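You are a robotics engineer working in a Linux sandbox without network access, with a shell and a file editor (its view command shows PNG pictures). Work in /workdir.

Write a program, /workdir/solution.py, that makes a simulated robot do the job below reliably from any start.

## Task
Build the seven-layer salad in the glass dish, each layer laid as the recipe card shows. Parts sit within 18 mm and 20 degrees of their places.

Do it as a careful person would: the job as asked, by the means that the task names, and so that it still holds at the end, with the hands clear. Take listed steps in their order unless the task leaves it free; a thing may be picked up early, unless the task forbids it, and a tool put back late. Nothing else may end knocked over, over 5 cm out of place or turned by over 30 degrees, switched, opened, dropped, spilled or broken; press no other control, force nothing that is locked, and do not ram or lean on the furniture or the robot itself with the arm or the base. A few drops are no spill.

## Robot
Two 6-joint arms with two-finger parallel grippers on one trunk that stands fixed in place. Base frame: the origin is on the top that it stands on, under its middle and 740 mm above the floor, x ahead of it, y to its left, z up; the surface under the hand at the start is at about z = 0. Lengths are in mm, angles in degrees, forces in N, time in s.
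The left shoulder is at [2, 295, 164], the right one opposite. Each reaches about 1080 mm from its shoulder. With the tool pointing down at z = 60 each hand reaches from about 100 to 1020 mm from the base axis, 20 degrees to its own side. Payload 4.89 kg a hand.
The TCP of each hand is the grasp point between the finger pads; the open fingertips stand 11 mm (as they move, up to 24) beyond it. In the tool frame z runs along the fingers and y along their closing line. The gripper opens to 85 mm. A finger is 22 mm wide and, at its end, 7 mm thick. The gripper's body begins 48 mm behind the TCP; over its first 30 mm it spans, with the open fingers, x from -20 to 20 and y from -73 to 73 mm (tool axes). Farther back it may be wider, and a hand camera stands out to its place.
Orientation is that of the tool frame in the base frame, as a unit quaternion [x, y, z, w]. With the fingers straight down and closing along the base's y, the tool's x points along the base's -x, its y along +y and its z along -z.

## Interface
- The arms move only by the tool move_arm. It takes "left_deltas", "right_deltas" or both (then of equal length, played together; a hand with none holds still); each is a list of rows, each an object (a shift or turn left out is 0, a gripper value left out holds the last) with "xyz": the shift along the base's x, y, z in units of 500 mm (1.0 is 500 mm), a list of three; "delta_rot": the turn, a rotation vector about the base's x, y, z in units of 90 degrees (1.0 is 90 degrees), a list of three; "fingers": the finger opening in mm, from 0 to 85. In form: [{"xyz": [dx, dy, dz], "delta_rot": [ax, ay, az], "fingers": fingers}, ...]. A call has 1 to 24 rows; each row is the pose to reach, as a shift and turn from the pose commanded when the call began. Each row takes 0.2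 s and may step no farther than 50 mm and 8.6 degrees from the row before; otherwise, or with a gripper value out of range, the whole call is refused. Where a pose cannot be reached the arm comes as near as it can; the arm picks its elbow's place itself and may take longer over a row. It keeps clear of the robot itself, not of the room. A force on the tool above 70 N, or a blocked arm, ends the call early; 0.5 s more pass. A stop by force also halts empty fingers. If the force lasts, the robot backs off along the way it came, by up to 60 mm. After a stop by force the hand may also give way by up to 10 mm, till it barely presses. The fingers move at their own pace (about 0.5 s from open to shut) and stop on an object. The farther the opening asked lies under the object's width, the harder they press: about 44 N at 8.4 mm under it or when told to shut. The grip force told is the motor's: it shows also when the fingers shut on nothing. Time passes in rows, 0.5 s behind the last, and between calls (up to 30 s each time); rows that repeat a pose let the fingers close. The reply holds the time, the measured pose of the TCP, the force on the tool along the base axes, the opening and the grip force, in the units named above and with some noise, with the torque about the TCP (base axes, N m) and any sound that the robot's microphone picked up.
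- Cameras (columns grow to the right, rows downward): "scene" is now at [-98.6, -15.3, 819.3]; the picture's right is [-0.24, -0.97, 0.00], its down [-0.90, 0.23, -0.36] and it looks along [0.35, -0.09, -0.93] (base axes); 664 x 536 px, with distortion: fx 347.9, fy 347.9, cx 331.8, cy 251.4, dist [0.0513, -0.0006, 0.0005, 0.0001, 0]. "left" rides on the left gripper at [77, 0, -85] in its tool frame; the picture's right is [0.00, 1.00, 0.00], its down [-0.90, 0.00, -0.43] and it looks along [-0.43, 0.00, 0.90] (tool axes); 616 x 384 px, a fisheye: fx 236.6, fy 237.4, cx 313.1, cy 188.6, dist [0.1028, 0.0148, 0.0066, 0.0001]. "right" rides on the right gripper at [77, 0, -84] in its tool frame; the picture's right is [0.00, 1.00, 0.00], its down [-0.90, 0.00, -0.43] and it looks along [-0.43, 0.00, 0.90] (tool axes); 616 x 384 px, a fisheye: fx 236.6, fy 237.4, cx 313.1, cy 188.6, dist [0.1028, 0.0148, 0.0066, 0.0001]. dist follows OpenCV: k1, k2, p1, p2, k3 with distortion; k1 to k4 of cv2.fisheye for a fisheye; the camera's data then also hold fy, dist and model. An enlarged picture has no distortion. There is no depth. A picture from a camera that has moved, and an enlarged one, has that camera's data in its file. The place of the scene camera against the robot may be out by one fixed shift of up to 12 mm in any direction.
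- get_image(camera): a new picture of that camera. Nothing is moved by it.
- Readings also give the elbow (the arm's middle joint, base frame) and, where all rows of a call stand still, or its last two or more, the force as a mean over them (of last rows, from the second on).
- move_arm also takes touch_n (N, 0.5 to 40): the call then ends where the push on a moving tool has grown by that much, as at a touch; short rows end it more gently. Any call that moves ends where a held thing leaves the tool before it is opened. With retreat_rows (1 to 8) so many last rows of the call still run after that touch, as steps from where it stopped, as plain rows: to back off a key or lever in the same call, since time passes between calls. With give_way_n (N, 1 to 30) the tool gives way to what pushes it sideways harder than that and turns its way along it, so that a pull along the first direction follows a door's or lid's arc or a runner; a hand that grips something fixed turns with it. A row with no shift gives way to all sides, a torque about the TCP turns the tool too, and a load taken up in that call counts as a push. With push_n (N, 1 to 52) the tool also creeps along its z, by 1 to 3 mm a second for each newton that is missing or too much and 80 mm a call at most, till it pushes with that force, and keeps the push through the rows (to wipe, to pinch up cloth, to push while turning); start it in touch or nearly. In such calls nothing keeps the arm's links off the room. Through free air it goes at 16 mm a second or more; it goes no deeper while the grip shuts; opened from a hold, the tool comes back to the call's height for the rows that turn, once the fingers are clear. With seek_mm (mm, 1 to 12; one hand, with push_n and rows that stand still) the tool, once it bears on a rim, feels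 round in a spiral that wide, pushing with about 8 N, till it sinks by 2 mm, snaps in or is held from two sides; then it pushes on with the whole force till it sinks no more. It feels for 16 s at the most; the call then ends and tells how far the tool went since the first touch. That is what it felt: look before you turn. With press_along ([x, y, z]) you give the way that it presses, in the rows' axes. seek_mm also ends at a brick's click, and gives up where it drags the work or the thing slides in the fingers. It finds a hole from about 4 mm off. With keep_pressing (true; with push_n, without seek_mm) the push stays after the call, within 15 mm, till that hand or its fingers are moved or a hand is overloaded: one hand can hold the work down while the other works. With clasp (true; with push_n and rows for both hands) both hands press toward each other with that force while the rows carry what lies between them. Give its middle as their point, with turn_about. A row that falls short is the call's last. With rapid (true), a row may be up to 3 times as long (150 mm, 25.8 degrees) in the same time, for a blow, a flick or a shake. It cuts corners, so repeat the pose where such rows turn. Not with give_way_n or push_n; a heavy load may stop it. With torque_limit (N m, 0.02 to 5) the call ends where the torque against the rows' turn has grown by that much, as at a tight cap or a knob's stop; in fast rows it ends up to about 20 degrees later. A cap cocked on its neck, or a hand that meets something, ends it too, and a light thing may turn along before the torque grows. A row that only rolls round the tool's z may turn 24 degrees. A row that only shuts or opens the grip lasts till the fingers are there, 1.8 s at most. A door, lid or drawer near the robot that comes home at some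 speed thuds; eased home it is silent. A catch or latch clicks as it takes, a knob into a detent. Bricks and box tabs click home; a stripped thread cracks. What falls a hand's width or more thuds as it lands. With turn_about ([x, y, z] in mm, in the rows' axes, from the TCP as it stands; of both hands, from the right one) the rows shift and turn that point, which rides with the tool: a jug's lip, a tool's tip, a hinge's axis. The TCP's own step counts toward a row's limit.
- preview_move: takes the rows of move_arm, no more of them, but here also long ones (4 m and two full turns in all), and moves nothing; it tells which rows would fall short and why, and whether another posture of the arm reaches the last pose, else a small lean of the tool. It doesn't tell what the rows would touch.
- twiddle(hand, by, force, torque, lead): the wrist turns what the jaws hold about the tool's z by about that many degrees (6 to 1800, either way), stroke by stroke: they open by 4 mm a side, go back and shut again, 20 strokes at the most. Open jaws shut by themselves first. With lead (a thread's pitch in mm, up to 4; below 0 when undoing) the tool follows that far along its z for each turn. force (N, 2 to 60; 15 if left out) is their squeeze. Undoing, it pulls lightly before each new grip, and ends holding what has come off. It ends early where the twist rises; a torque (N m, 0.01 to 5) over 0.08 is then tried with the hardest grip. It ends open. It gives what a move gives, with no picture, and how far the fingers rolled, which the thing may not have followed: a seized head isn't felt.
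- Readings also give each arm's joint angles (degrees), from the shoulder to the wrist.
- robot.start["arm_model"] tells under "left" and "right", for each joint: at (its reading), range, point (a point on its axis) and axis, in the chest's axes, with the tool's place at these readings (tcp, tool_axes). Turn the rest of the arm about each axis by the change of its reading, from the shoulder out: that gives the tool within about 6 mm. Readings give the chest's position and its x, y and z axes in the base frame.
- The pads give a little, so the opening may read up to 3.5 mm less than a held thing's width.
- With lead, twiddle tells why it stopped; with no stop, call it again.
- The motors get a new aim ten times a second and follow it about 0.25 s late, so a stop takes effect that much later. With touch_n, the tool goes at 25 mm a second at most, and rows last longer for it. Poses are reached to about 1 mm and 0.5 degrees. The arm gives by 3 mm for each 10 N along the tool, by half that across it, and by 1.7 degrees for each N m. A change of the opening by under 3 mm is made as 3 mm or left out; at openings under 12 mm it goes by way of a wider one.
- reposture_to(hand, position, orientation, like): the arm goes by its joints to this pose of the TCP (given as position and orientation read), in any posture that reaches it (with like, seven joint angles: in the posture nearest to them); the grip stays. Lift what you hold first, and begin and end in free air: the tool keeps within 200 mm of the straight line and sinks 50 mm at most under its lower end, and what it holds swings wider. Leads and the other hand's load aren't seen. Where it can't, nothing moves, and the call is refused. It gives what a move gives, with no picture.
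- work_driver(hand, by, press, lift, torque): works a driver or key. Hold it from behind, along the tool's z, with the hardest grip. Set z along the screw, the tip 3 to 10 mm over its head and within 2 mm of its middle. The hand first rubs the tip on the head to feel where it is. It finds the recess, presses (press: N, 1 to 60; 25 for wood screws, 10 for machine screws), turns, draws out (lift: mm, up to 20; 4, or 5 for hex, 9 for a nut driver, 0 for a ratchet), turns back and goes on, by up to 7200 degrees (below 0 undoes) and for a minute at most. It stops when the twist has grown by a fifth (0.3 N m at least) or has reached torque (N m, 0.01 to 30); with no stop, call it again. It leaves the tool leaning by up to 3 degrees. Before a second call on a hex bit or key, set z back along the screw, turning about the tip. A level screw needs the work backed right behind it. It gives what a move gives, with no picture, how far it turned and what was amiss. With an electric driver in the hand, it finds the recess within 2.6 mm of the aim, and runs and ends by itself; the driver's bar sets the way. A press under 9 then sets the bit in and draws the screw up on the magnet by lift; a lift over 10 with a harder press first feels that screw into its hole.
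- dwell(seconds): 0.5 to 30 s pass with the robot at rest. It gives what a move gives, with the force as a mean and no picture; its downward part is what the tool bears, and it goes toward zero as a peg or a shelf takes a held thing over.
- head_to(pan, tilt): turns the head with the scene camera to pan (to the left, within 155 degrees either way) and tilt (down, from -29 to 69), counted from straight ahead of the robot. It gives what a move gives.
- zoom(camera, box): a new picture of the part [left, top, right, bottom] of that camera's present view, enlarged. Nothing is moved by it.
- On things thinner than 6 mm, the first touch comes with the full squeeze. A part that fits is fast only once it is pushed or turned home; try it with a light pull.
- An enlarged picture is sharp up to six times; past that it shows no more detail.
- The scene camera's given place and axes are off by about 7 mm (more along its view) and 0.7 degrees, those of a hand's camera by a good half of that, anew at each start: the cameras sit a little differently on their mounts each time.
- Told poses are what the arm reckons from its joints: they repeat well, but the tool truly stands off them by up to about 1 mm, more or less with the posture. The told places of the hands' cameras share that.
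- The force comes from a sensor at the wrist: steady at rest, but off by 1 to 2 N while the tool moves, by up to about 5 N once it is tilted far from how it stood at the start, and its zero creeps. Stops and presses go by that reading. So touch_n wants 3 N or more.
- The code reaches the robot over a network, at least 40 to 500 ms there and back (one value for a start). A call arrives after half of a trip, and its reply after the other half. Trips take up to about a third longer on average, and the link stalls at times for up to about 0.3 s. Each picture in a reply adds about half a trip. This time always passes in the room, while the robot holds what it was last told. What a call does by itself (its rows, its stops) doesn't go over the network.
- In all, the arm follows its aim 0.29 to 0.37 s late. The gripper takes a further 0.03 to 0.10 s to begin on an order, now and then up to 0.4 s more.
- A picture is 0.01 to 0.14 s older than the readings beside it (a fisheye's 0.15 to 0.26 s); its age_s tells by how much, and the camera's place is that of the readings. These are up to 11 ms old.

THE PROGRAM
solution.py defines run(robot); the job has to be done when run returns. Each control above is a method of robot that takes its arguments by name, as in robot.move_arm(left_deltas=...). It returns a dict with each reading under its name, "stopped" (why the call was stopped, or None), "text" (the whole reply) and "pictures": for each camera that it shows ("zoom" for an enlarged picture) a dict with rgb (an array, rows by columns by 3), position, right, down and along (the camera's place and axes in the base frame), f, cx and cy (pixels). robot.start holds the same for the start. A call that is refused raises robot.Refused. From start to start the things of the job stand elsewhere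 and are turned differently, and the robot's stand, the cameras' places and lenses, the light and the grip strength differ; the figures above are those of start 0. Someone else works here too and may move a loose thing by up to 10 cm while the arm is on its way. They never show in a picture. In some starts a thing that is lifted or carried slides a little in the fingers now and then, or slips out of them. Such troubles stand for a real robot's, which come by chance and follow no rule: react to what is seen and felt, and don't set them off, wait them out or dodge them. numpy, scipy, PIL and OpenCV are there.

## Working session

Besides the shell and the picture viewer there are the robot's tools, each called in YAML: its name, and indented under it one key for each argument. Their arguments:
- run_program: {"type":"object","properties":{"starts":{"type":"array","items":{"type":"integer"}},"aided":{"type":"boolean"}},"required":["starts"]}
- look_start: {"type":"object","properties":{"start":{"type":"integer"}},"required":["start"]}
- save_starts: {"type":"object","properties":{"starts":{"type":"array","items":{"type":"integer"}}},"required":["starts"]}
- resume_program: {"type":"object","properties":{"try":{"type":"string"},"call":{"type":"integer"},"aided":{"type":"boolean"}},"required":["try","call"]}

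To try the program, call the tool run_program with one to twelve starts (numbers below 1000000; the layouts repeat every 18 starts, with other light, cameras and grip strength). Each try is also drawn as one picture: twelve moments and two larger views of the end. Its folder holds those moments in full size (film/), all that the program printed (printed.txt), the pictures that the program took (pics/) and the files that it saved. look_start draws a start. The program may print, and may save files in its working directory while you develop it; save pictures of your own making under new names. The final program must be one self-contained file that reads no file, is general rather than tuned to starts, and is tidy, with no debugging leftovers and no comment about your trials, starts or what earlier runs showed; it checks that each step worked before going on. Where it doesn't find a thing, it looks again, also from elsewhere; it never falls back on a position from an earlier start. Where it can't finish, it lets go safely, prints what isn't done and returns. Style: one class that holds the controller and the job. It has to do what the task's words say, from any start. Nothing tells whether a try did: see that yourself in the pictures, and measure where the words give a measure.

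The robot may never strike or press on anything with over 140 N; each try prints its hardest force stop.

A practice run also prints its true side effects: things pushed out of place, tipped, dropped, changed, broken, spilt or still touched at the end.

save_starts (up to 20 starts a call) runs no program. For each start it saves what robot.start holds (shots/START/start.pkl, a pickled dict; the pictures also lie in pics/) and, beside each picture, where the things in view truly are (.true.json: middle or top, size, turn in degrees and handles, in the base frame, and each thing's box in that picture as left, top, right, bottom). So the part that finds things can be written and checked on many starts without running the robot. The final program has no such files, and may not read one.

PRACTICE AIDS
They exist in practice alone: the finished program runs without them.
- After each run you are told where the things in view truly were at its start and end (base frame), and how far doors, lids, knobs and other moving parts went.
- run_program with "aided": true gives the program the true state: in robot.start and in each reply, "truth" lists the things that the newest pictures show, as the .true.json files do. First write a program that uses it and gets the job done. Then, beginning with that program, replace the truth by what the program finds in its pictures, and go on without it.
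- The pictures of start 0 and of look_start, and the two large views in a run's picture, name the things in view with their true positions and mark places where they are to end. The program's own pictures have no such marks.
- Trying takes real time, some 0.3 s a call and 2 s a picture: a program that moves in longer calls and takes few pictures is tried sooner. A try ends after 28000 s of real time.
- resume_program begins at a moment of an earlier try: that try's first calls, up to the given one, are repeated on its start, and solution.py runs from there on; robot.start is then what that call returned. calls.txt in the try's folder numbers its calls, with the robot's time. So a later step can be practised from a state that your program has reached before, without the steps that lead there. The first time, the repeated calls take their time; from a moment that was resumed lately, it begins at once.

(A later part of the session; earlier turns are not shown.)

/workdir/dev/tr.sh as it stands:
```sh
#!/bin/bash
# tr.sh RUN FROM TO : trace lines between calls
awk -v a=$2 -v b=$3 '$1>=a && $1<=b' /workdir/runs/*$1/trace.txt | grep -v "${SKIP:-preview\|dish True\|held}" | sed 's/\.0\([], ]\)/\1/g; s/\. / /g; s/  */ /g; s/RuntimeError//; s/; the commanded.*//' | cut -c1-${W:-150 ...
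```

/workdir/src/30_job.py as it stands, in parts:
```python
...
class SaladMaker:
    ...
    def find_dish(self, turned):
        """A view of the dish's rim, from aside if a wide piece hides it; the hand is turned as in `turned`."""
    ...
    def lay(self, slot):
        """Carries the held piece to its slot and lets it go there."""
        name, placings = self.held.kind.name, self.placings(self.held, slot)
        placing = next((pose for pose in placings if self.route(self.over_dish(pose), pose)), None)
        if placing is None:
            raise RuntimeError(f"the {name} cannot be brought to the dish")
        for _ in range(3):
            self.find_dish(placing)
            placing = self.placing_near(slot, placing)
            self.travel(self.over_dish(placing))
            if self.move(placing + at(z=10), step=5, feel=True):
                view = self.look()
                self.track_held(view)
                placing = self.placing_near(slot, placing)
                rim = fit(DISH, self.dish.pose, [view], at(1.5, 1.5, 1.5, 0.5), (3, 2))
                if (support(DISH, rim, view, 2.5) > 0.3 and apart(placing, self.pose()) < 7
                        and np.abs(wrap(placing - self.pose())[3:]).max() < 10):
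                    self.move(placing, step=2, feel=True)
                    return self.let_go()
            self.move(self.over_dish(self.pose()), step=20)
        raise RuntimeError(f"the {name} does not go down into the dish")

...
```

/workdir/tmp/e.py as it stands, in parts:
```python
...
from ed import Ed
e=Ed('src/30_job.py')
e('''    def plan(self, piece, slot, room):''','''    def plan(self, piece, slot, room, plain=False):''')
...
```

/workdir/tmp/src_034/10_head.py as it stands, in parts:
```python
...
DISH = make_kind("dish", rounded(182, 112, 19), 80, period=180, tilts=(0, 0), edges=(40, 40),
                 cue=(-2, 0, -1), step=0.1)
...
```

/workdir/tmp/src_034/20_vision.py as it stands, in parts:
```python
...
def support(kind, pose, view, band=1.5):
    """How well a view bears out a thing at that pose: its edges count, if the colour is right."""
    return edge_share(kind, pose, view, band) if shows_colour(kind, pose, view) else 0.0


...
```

View /workdir/tmp/a.png

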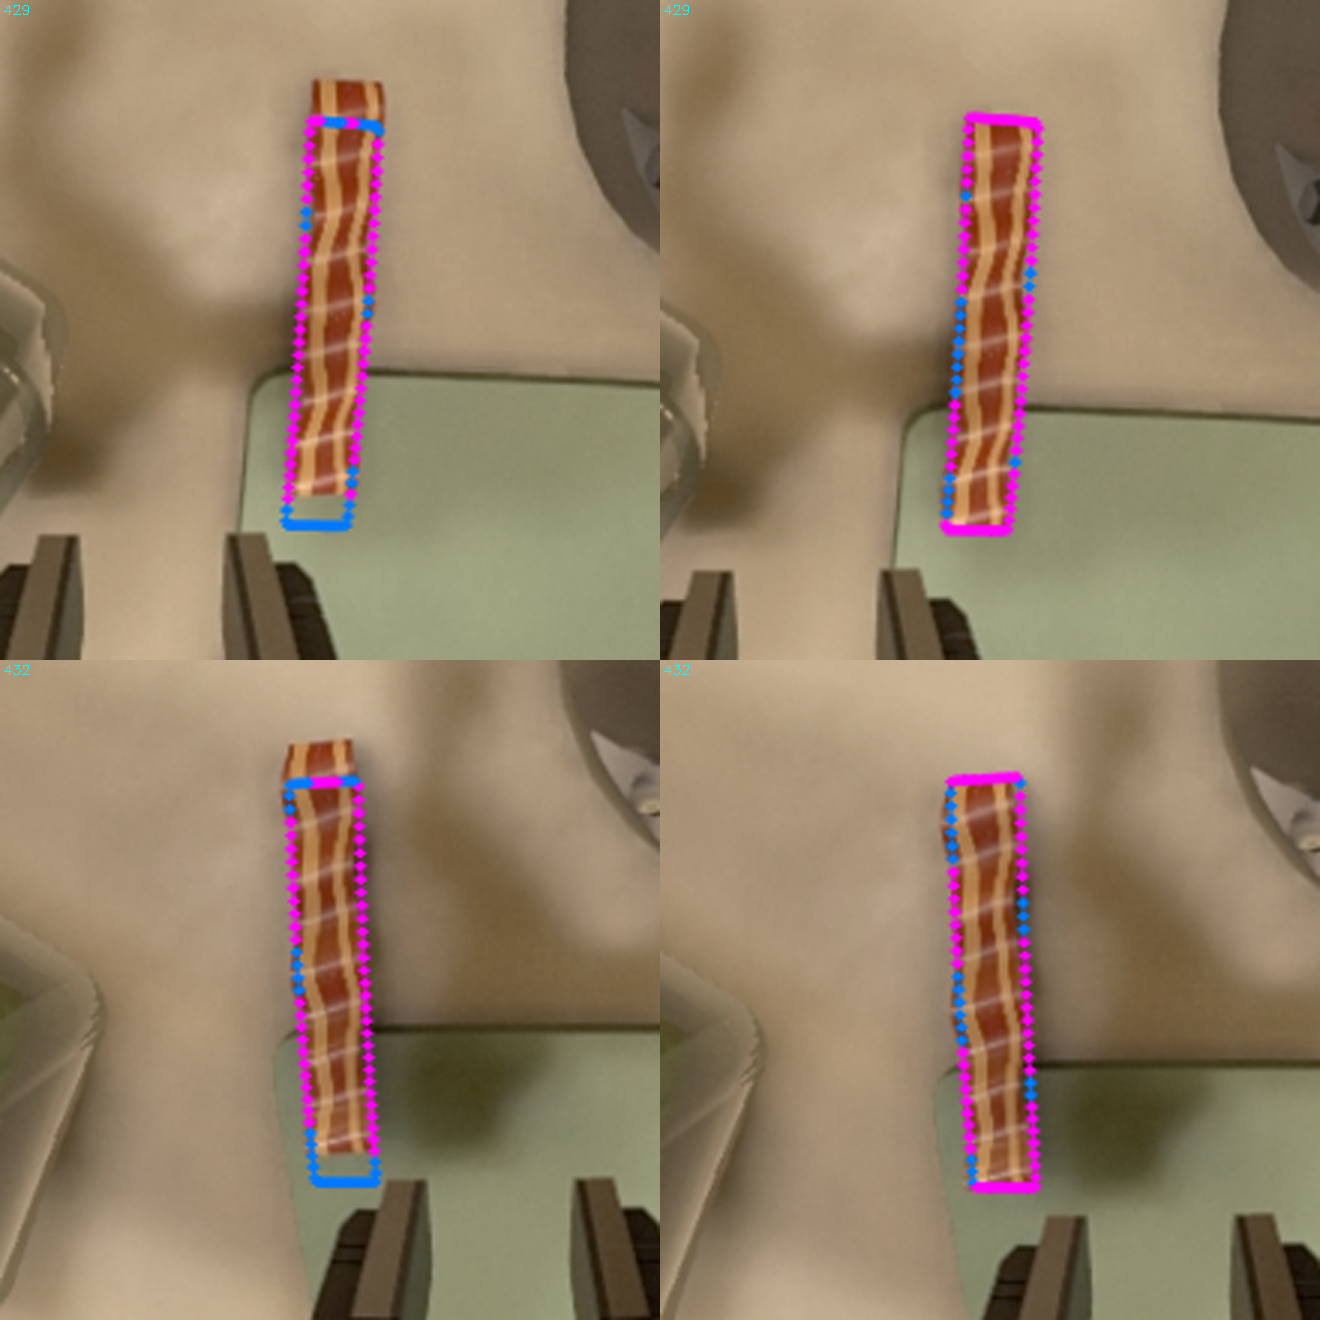

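View /workdir/tmp/b.png

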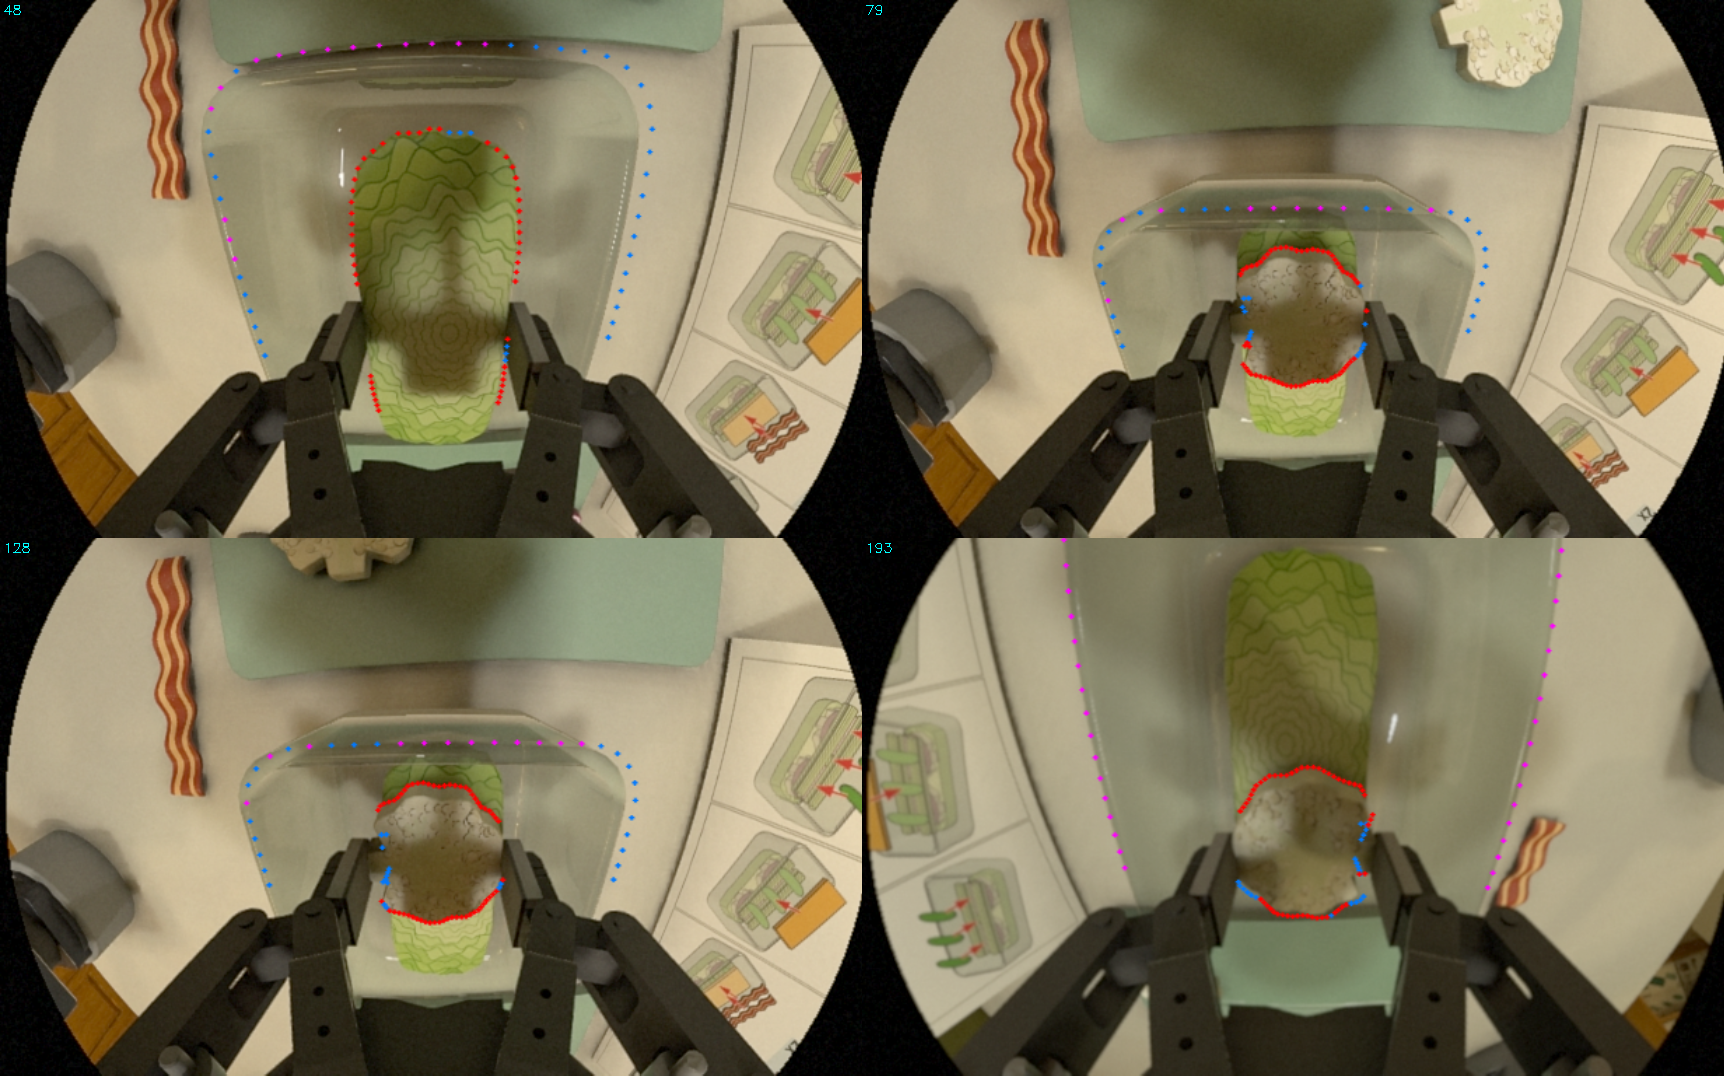

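```bash
cd /workdir && python3 - <<'E'
import cv2, numpy as np, glob
ims=[]
for s in (1134,1135,1136,1139,1140,1141):
    im=cv2.imread(sorted(glob.glob(f'runs/042_start{s}/pics/*_zoom.png'))[4])
    ims.append(im[:400])
cv2.imwrite('tmp/a.png',np.vstack([np.hstack(ims[:3]),np.hstack(ims[3:])]))
ims=[cv2.imread(f) for f in sorted(glob.glob('runs/042_start1134/pics/*_left.png'))[1:5]]
cv2.imwrite('tmp/b.png',np.vstack([np.hstack(ims[:2]),np.hstack(ims[2:])]))
E
```

```text
(no output)
```

View /workdir/tmp/a.png

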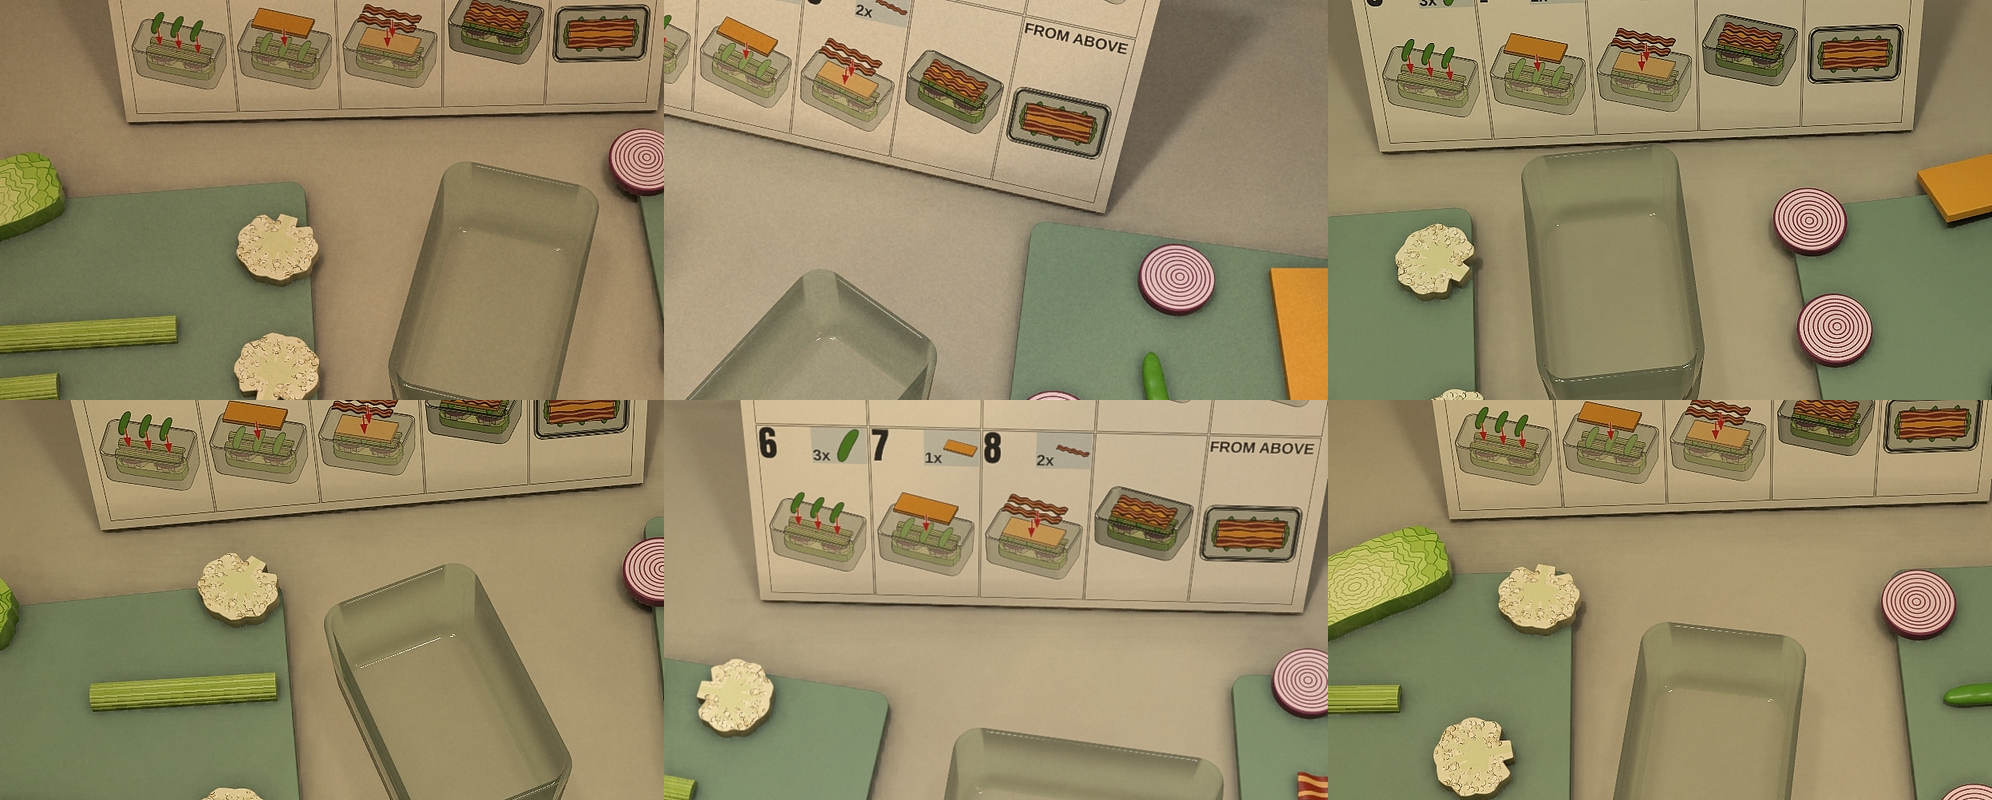

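View /workdir/tmp/b.png

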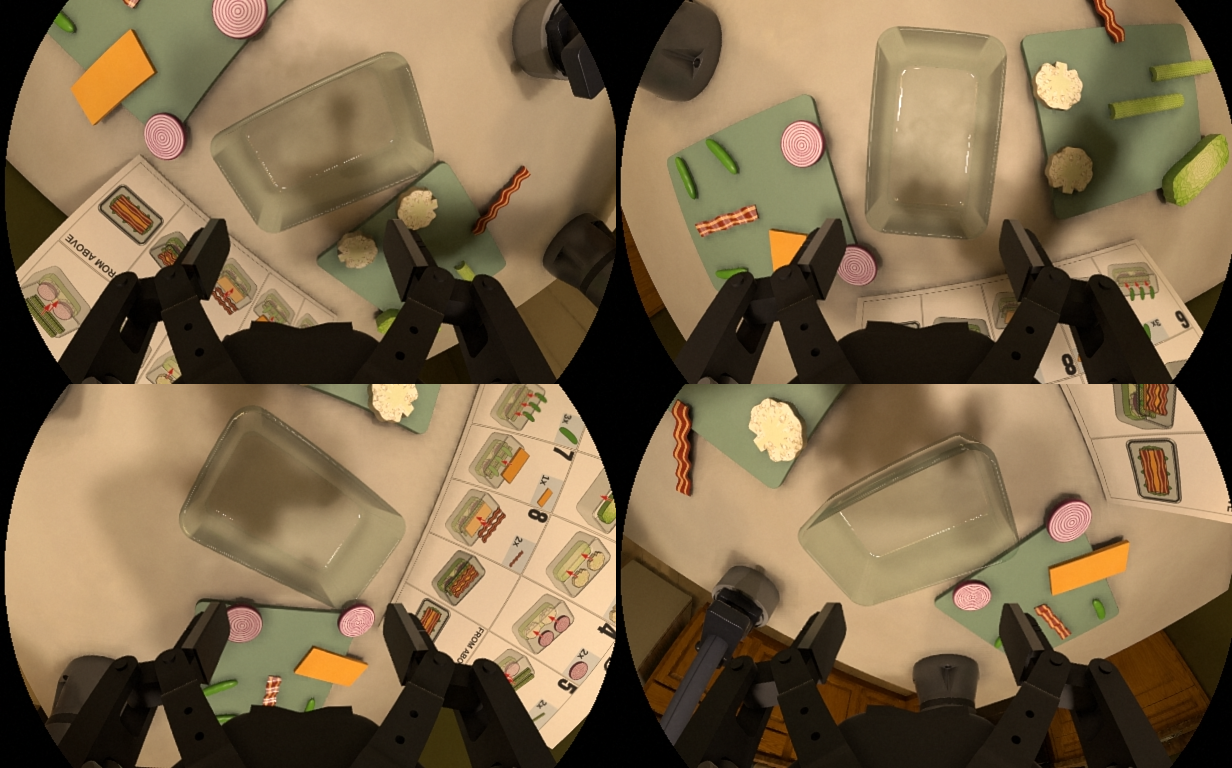

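```bash
cd /workdir/dev && SKIP=preview W=200 ./tr.sh 042_start1131 1 200 | head -90; echo; SKIP=preview W=200 ./tr.sh 042_start1135 370 425
```

```text
 11 14 survey card90 boar84 boar69 lett94 caul99 caul73 onio100 onio99 cele96 cele94 pea 100 pea 98 pea 89 ched100 baco87 baco80
 24 43 calib left [ 0.1 0.5 -1.3 0 0 -0.1] shift [-5.6 14.1] white [ 15.6 -30.9 0 ] at [260.1 -48 40 -0.1 0 0 ] ERR [0.1 0 0 ] yaw -0.1 tilt 0/0
 24 43 == lettuce left [393.8 307.2 19 -13.6 6 -0.6]
 30 50 inspect True at [387.8 311.9 21 -11.9 8.9 -1.9] ERR [-0.2 -0.1 0 ] yaw 0.1 tilt 9/9
 31 50 plan4 [391.2 311.9 42.1 -11.9 8.9 -1.9] hold [ 0 0 -21.3 0 0 -0 ] open 77 0.0s
 36 58 fingers 77.2-> 77.2 0 [0.2, 0.7, 0.3] z 42.0
 37 60 fingers 50.7-> 55.6 17.6 [0.4, 0.7, 0.9] z 42.5
 40 62 held [ 0 0 -21.3 0 0 -0 ] sup 0.65 w 55.6 f 16.8 ERR [-0.5 0.6 0.7] yaw 0.1 tilt 9/9 m 0.85
 44 66 held [ 0 0 -21.3 0 0 -0 ] sup 0.67 w 55.6 f 17.7 ERR [0.4 0.1 0.8] yaw 0.1 tilt 0/1 m 0.85
 44 66 dish True sup 0.93 at [260.1 -48 40 -0.1 0 0 ] ERR [0.1 0 0 ] yaw -0.1 tilt 0/0
 48 72 held [ 0 0 -21.3 0 0 -0 ] sup 0.67 w 55.6 f 17.4 ERR [0.2 0.1 0.9] yaw 0.5 tilt 0/0 m 0.85
 50 76 fingers 62.2-> 62 0.1 [0.3, 0.4, -0.1] z 58.0
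 55 80 dish True sup 0.99 at [260.1 -48 40 -0.1 0 0 ] ERR [0.1 0 0 ] yaw -0.1 tilt 0/0
 55 80 laid [0.5 0.1 0.5] ERR [-0.3 0.1 0 ] yaw 0.4 tilt 0/0
 55 80 == cauliflower left [305.6 81.5 15 48 -1.6 -1 ]
 61 86 inspect True at [301.5 83.3 18 48.8 0 -0 ] ERR [0.5 0.3 0 ] yaw 0.8 tilt 0/0
 62 86 plan4 [301.5 83.3 35.8 48.8 0 0 ] hold [ 0 0 -17.8 0 0 0 ] open 74 0.0s
 67 96 fingers 74.5-> 75.2 0 [0.2, -0.2, 0.1] z 36.2
 68 98 fingers 48.0-> 52 12 [-0.2, 0.2, 2.9] z 36.9
 71 101 held [ 0 0 -17.8 0 0 0 ] sup 0.44 w 52 f 12.2 ERR [0.5 0.4 0.7] yaw 0.9 tilt 0/0 m 0.82
 75 104 held [ 0 0 -17.8 0 0 0 ] sup 0.26 w 52 f 11.8 ERR [ 0.1 -0.3 0.8] yaw 0.7 tilt 0/0 m 0.70
 75 104 dish True sup 1.00 at [260.1 -48 40 -0.1 0 0 ] ERR [0.1 0 0 ] yaw -0.1 tilt 0/0
 79 110 held [ 0 0 -17.8 0 0 0 ] sup 0.23 w 52 f 11.6 ERR [0 0.2 0.8] yaw 0.3 tilt 0/1 m 0.91
 81 114 fingers 59.5-> 59.2 0 [0.6, -0.1, -0.3] z 59.4
 86 119 dish True sup 0.99 at [260.1 -48 40 -0.1 0 0 ] ERR [0.1 0 0 ] yaw -0.1 tilt 0/0
 86 119 laid [-36 0 -0.7] ERR [0.1 0.1 0 ] yaw 1.3 tilt 0/0
 86 119 == cauliflower left [ 391.2 187.4 15 -133.7 -1.7 -7.5]
 92 126 inspect True at [ 390.9 192.4 14.7 -128.6 -12 -14.5] ERR [-0.1 0.4 -0.3] yaw 0.4 tilt 19/18
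 93 126 plan4 [397 192.7 32 48.4 0.4 14.2] hold [ -4.2 0 -17.9 -180 -12 0 ] open 66 0.0s
 98 136 fingers 66.5-> 66.4 0.1 [0, 0.1, 0.2] z 32.0
 99 138 fingers 48.0-> 52 11.3 [0.6, 0.1, 0.7] z 32.7
 102 141 held [ -4.2 0 -17.9 -180 -12 0 ] sup 0.42 w 52 f 11.4 ERR [0.2 0.7 0.5] yaw 0.5 tilt 19/18 m 0.34
 107 149 held [ -4.2 0 -17.9 -180 -12 0 ] sup 0.37 w 52 f 11.3 ERR [-0.3 -0.4 0.6] yaw 0 tilt 0/0 m 0.54
 107 149 dish True sup 0.99 at [260.1 -48 40 -0.1 0 0 ] ERR [0.1 0 0 ] yaw -0.1 tilt 0/0
 111 155 held [ -4.2 0 -17.9 -180 -12 0 ] sup 0.16 w 52 f 11.1 ERR [-0.3 0.2 0.3] yaw 0.6 tilt 0/0 m 0.77
 115 159 held [ -4.2 0 -17.9 -180 -12 0 ] sup 0.38 w 52 f 11.3 ERR [-0.8 0.3 0.4] yaw -0.3 tilt 0/1 m 0.52
 115 159 dish True sup 0.99 at [260.1 -48 40 -0.1 0 0 ] ERR [0.1 0 0 ] yaw -0.1 tilt 0/0
 119 165 held [ -4.2 0 -17.9 -180 -12 0 ] sup 0.18 w 52 f 11.3 ERR [-0.4 -0.1 1.2] yaw 0.1 tilt 0/1 m 0.76
 123 168 held [ -4.2 0 -17.9 -180 -12 0 ] sup 0.38 w 52 f 10.9 ERR [-0.6 -0 1.3] yaw -0.2 tilt 0/1 m 0.55
 123 168 dish True sup 0.99 at [260.1 -48 40 -0.1 0 0 ] ERR [0.1 0 0 ] yaw -0.1 tilt 0/0
 127 175 held [ -4.2 0 -17.9 -180 -12 0 ] sup 0.18 w 52 f 11 ERR [-0.7 0 0.5] yaw 0.1 tilt 0/0 m 0.77
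 128 177 SETBACK ('the cauliflower does not go down into the dish')
 129 177 PUT DOWN [299.6 220 39.4 180 -12 0 ]
 134 186 fingers 59.5-> 59.6 0 [0.2, 0.2, 0.3] z 39.9
 152 215 calib right [ 2.5 2.6 -13.8 0 0.1 -0.1] shift [-5.6 14.1] white [ 16.7 -28.4 0 ] at [259.5 -48.8 40 0.1 0 0 ] ERR [-0.5 -0.8 0 ] yaw 0.1 tilt 0/0
 152 215 == cauliflower right [299.4 220.1 18 -0.3 0 0 ]
 158 222 inspect True at [298.5 219.4 18 -0.9 0 -0 ] ERR [-1.5 -0.6 0 ] yaw 0.1 tilt 0/0
 159 222 plan4 [298.5 219.4 35.8 179.1 0 0 ] hold [ 0 -0 -17.8 180 0 0 ] open 74 0.0s
 159 226 MOVED cauliflower slice [300, 220, 18] -1 0 -> [316, 168, 18] -1 0 tcp [273.9 270.5 135.3] -> [299.1 218.5 80.4]
 161 226 SETBACK ('the cauliflower is no longer where it was seen')
 161 228 MOVED cauliflower slice [326, 133, 18] -1 0 -> [328, 127, 18] -1 0 tcp [299.1 218.5 80.4] -> [298.9 218.6 155.7]
 162 228 == cauliflower right [298.5 219.4 18 -0.9 0 -0 ]
 168 232 inspect True at [327.2 125.9 18 -0.4 0 -0 ] ERR [-0.8 -1.1 0 ] yaw 0.6 tilt 0/0
 169 232 plan4 [327.2 125.9 35.8 179.6 0 0 ] hold [ 0 -0 -17.8 -180 0 0 ] open 74 0.0s
 174 242 fingers 74.5-> 75.2 0 [0.4, -0.3, 0.6] z 35.8
 175 244 fingers 48.0-> 52 11.8 [0.3, -0.3, 3.1] z 36.5
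 178 247 held [ 0 -0 -17.8 -180 0 0 ] sup 0.01 w 52 f 11.9 ERR [-1.6 -0.6 0.5] yaw 1.2 tilt 0/0 m 0.91
 182 250 held [ 0 -0 -17.8 -180 0 0 ] sup 0.48 w 52 f 11.6 ERR [-1.9 -0.3 -0.2] yaw 1.2 tilt 0/0 m 0.42
 182 250 dish True sup 0.88 at [259.5 -48.8 40 0.1 0 0 ] ERR [-0.5 -0.8 0 ] yaw 0.1 tilt 0/0
 186 256 held [ 0 -0 -17.8 -180 0 0 ] sup 0.40 w 52 f 11.2 ERR [-1.5 0.3 0.8] yaw 1.2 tilt 0/0 m 0.70
 188 260 fingers 59.5-> 59.2 0 [0.1, 0.5, 0.9] z 58.5
 193 264 dish True sup 0.86 at [259.5 -48.8 40 0.1 0 0 ] ERR [-0.5 -0.8 0 ] yaw 0.1 tilt 0/0
 193 264 laid [-37.5 0.7 -1.1] ERR [-2 -0.2 0 ] yaw 1 tilt 0/0
 193 264 laid [37.1 -0.2 -3.1] ERR [-0.5 -0 0 ] yaw -1 tilt 0/0
 193 264 == onion right [ 339.1 -193.6 13.5 0 2 -1 ]
 199 272 inspect True at [ 337.4 -193.8 16.5 -0 0 -0 ] ERR [-0.6 0.2 -0.5] yaw 0 tilt 0/0
 200 272 plan4 [ 337.4 -193.8 33.9 180 0 0 ] hold [ -0 -0 -17.4 0 0 0 ] open 77 0.1s

 371 467 dish True sup 0.94 at [229.5 126.4 40 -29.5 0 0 ] ERR [-0.5 1.4 0 ] yaw -0.5 tilt 0/0
 371 467 laid [-41.4 0.1 90.3] ERR [0.6 0.9 0.5] yaw -0.2 tilt 0/0
 371 467 laid [43 -1.2 90 ] ERR [0.4 0.2 0.5] yaw 0.5 tilt 0/0
 371 467 laid [-0 0.2 90 ] ERR [0.6 0.7 0.5] yaw 0.5 tilt 0/0
 371 467 == cheddar left [ 359.7 -227.1 16 8.9 0 -0 ]
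 377 473 inspect True at [ 359.1 -226.4 16 8.9 0 -0 ] ERR [0.1 0.6 0 ] yaw -0.1 tilt 0/0
 378 473 plan4 [ 359.1 -226.4 34 8.9 0 0 ] hold [ 0 0 -18 0 0 0.] open 76 0.1s
 383 481 fingers 76.0-> 77 0.1 [-0.1, 0.4, 1] z 33.6
 384 483 fingers 50.3-> 49.6 2.5 [0.7, 0.4, 1.3] z 34.5
 387 486 held [ 0 0 -18 0 0 0.] sup 0.02 w 49.6 f 2.7 ERR [-0.5 0.4 1 ] yaw -0.3 tilt 0/1 m 0.36
 387 486 SETBACK ('the cheddar is not held as planned')
 388 486 PUT DOWN [330 340 37 0 0 0.]
 393 496 fingers 61.0-> 61 0 [0, 0.3, 0.5] z 37.2
 399 510 == cheddar right [330.2 340.7 16 -0.2 0 0 ]
 405 515 inspect True at [331.2 340 16 -0.5 0 -0 ] ERR [ 0.2 -1 0 ] yaw -0.5 tilt 0/0
 406 515 plan4 [331.2 340 34 -0.5 0 0 ] hold [ -0 -0 -18 0 0 0.] open 76 0.1s
 411 522 fingers 76.0-> 77 0.1 [-0.1, -0.4, -0.1] z 34.1
 412 524 fingers 50.3-> 50 2.5 [-0.5, -0.8, 2.4] z 34.4
 415 527 held [ -0 -0 -18 0 0 0.] sup 0.20 w 50 f 1.9 ERR [-0.1 0.1 1 ] yaw 0.3 tilt 0/0 m 0.54
 419 529 held [ -0 -0 -18 0 0 0.] sup 0.24 w 50 f 2.5 ERR [ 0.2 -0.2 0.7] yaw -0.2 tilt 0/0 m 0.56
 419 529 dish True sup 0.58 at [229.5 126.4 40 -29.5 0 0 ] ERR [-0.5 1.4 0 ] yaw -0.5 tilt 0/0
 423 534 held [ -0 -0 -18 0 0 0.] sup 0.21 w 50 f 2.1 ERR [-0.3 -0 0.7] yaw 0.5 tilt 0/0 m 0.58
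 425 538 fingers 61.0-> 60.7 0.1 [-0.4, -0.1, 0] z 92.9
```

```bash
cd /workdir/dev && cat d_lay.py | head -30; python3 d_lay.py 042_start1131 79 111 119 186
```

```text
from lab import *
run=sys.argv[1]; log=load(run); ims=[];tags=[]
for call in map(int,sys.argv[2:]):
    snap=snap_at(log,call,'held'); d=restore(log,snap); v=d.look(); m=d.track_held(v)
    rim=fit(DISH,d.dish.pose,[v],at(1.5,1.5,1.5,.5),(3,2))
    e=find_edges(DISH,rim,v,3)
    print(call,snap['call'],'held',d.held.pose,round(m,2),'rim',rim-d.dish.pose,round(support(DISH,rim,v,2.5),2),'shown',e.shown.sum(),'w',e.weight.sum().round(1),d.pose())
    im=draw(bright(d.robot.rgb),DISH,rim,v); v2=d.look(); draw(im,SHADED_CAULIFLOWER if d.held.kind is CAULIFLOWER else d.held.kind,compose(d.pose(),d.held.pose),v2,(255,0,0))
    ims.append(cv2.resize(im,None,fx=1.4,fy=1.4)); tags.append(str(call))
mont(ims,2,'/workdir/tmp/b.png',tags)
79 79 held [  0.    0.  -17.8   0.    0.    0. ] 0.91 rim [-0.7  0.1 -0.4 -0.   0.   0. ] 0.49 shown 33 w 28.8 [223.9 -48.8  68.6   0.3  -0.5  -0. ]
111 111 held [  -4.2    0.   -17.9 -180.   -12.     0. ] 0.77 rim [ 0.6 -0.7 -0.3  0.1  0.   0. ] 0.3 shown 33 w 18.6 [ 296.3  -47.9   72.7 -180.3  -11.9   -0.2]
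119 119 held [  -4.2    0.   -17.9 -180.   -12.     0. ] 0.76 rim [ 0.5 -0.5 -0.6  0.1  0.   0. ] 0.26 shown 33 w 16.2 [ 296.2  -48.1   72.6 -179.9  -12.    -0.1]
186 186 held [   0.    -0.   -17.8 -180.     0.     0. ] 0.7 rim [-1.4 -0.4  0.3 -0.2  0.   0. ] 0.54 shown 33 w 31.5 [295.5 -48.6  68.6 180.2  -0.1   0.2]
```

View /workdir/tmp/b.png

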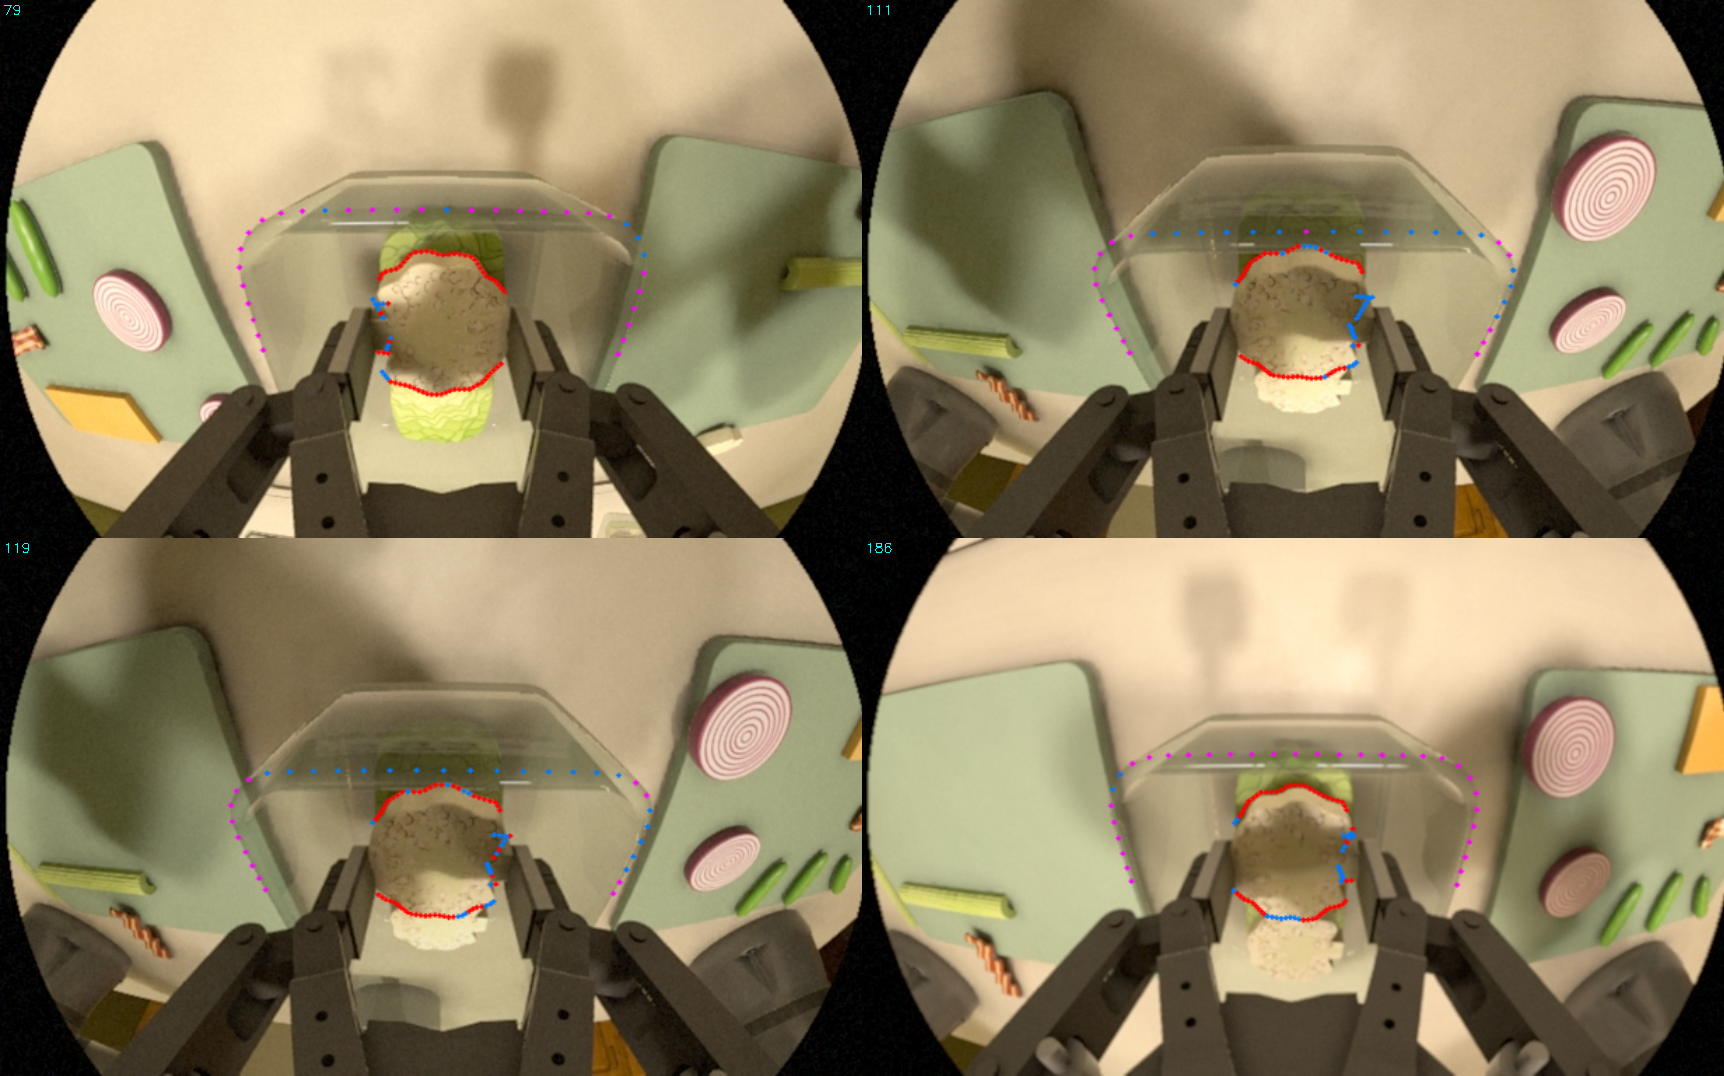

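```bash
cd /workdir && python3 - <<'E'
p='src/30_job.py'; s=open(p).read()
old="""        for _ in range(3):
            self.find_dish(placing)"""
new="""        for least in (0.3, 0.2, 0.1):  # from within the dish, its rim may show but faintly
            self.find_dish(placing)"""
assert old in s
s=s.replace(old,new)
old="if (support(DISH, rim, view, 2.5) > 0.3 and apart"
assert old in s
s=s.replace(old,"if (support(DISH, rim, view, 2.5) > least and apart")
open(p,'w').write(s)
E
dev/mk.sh
```

```text
1467 solution.py
```

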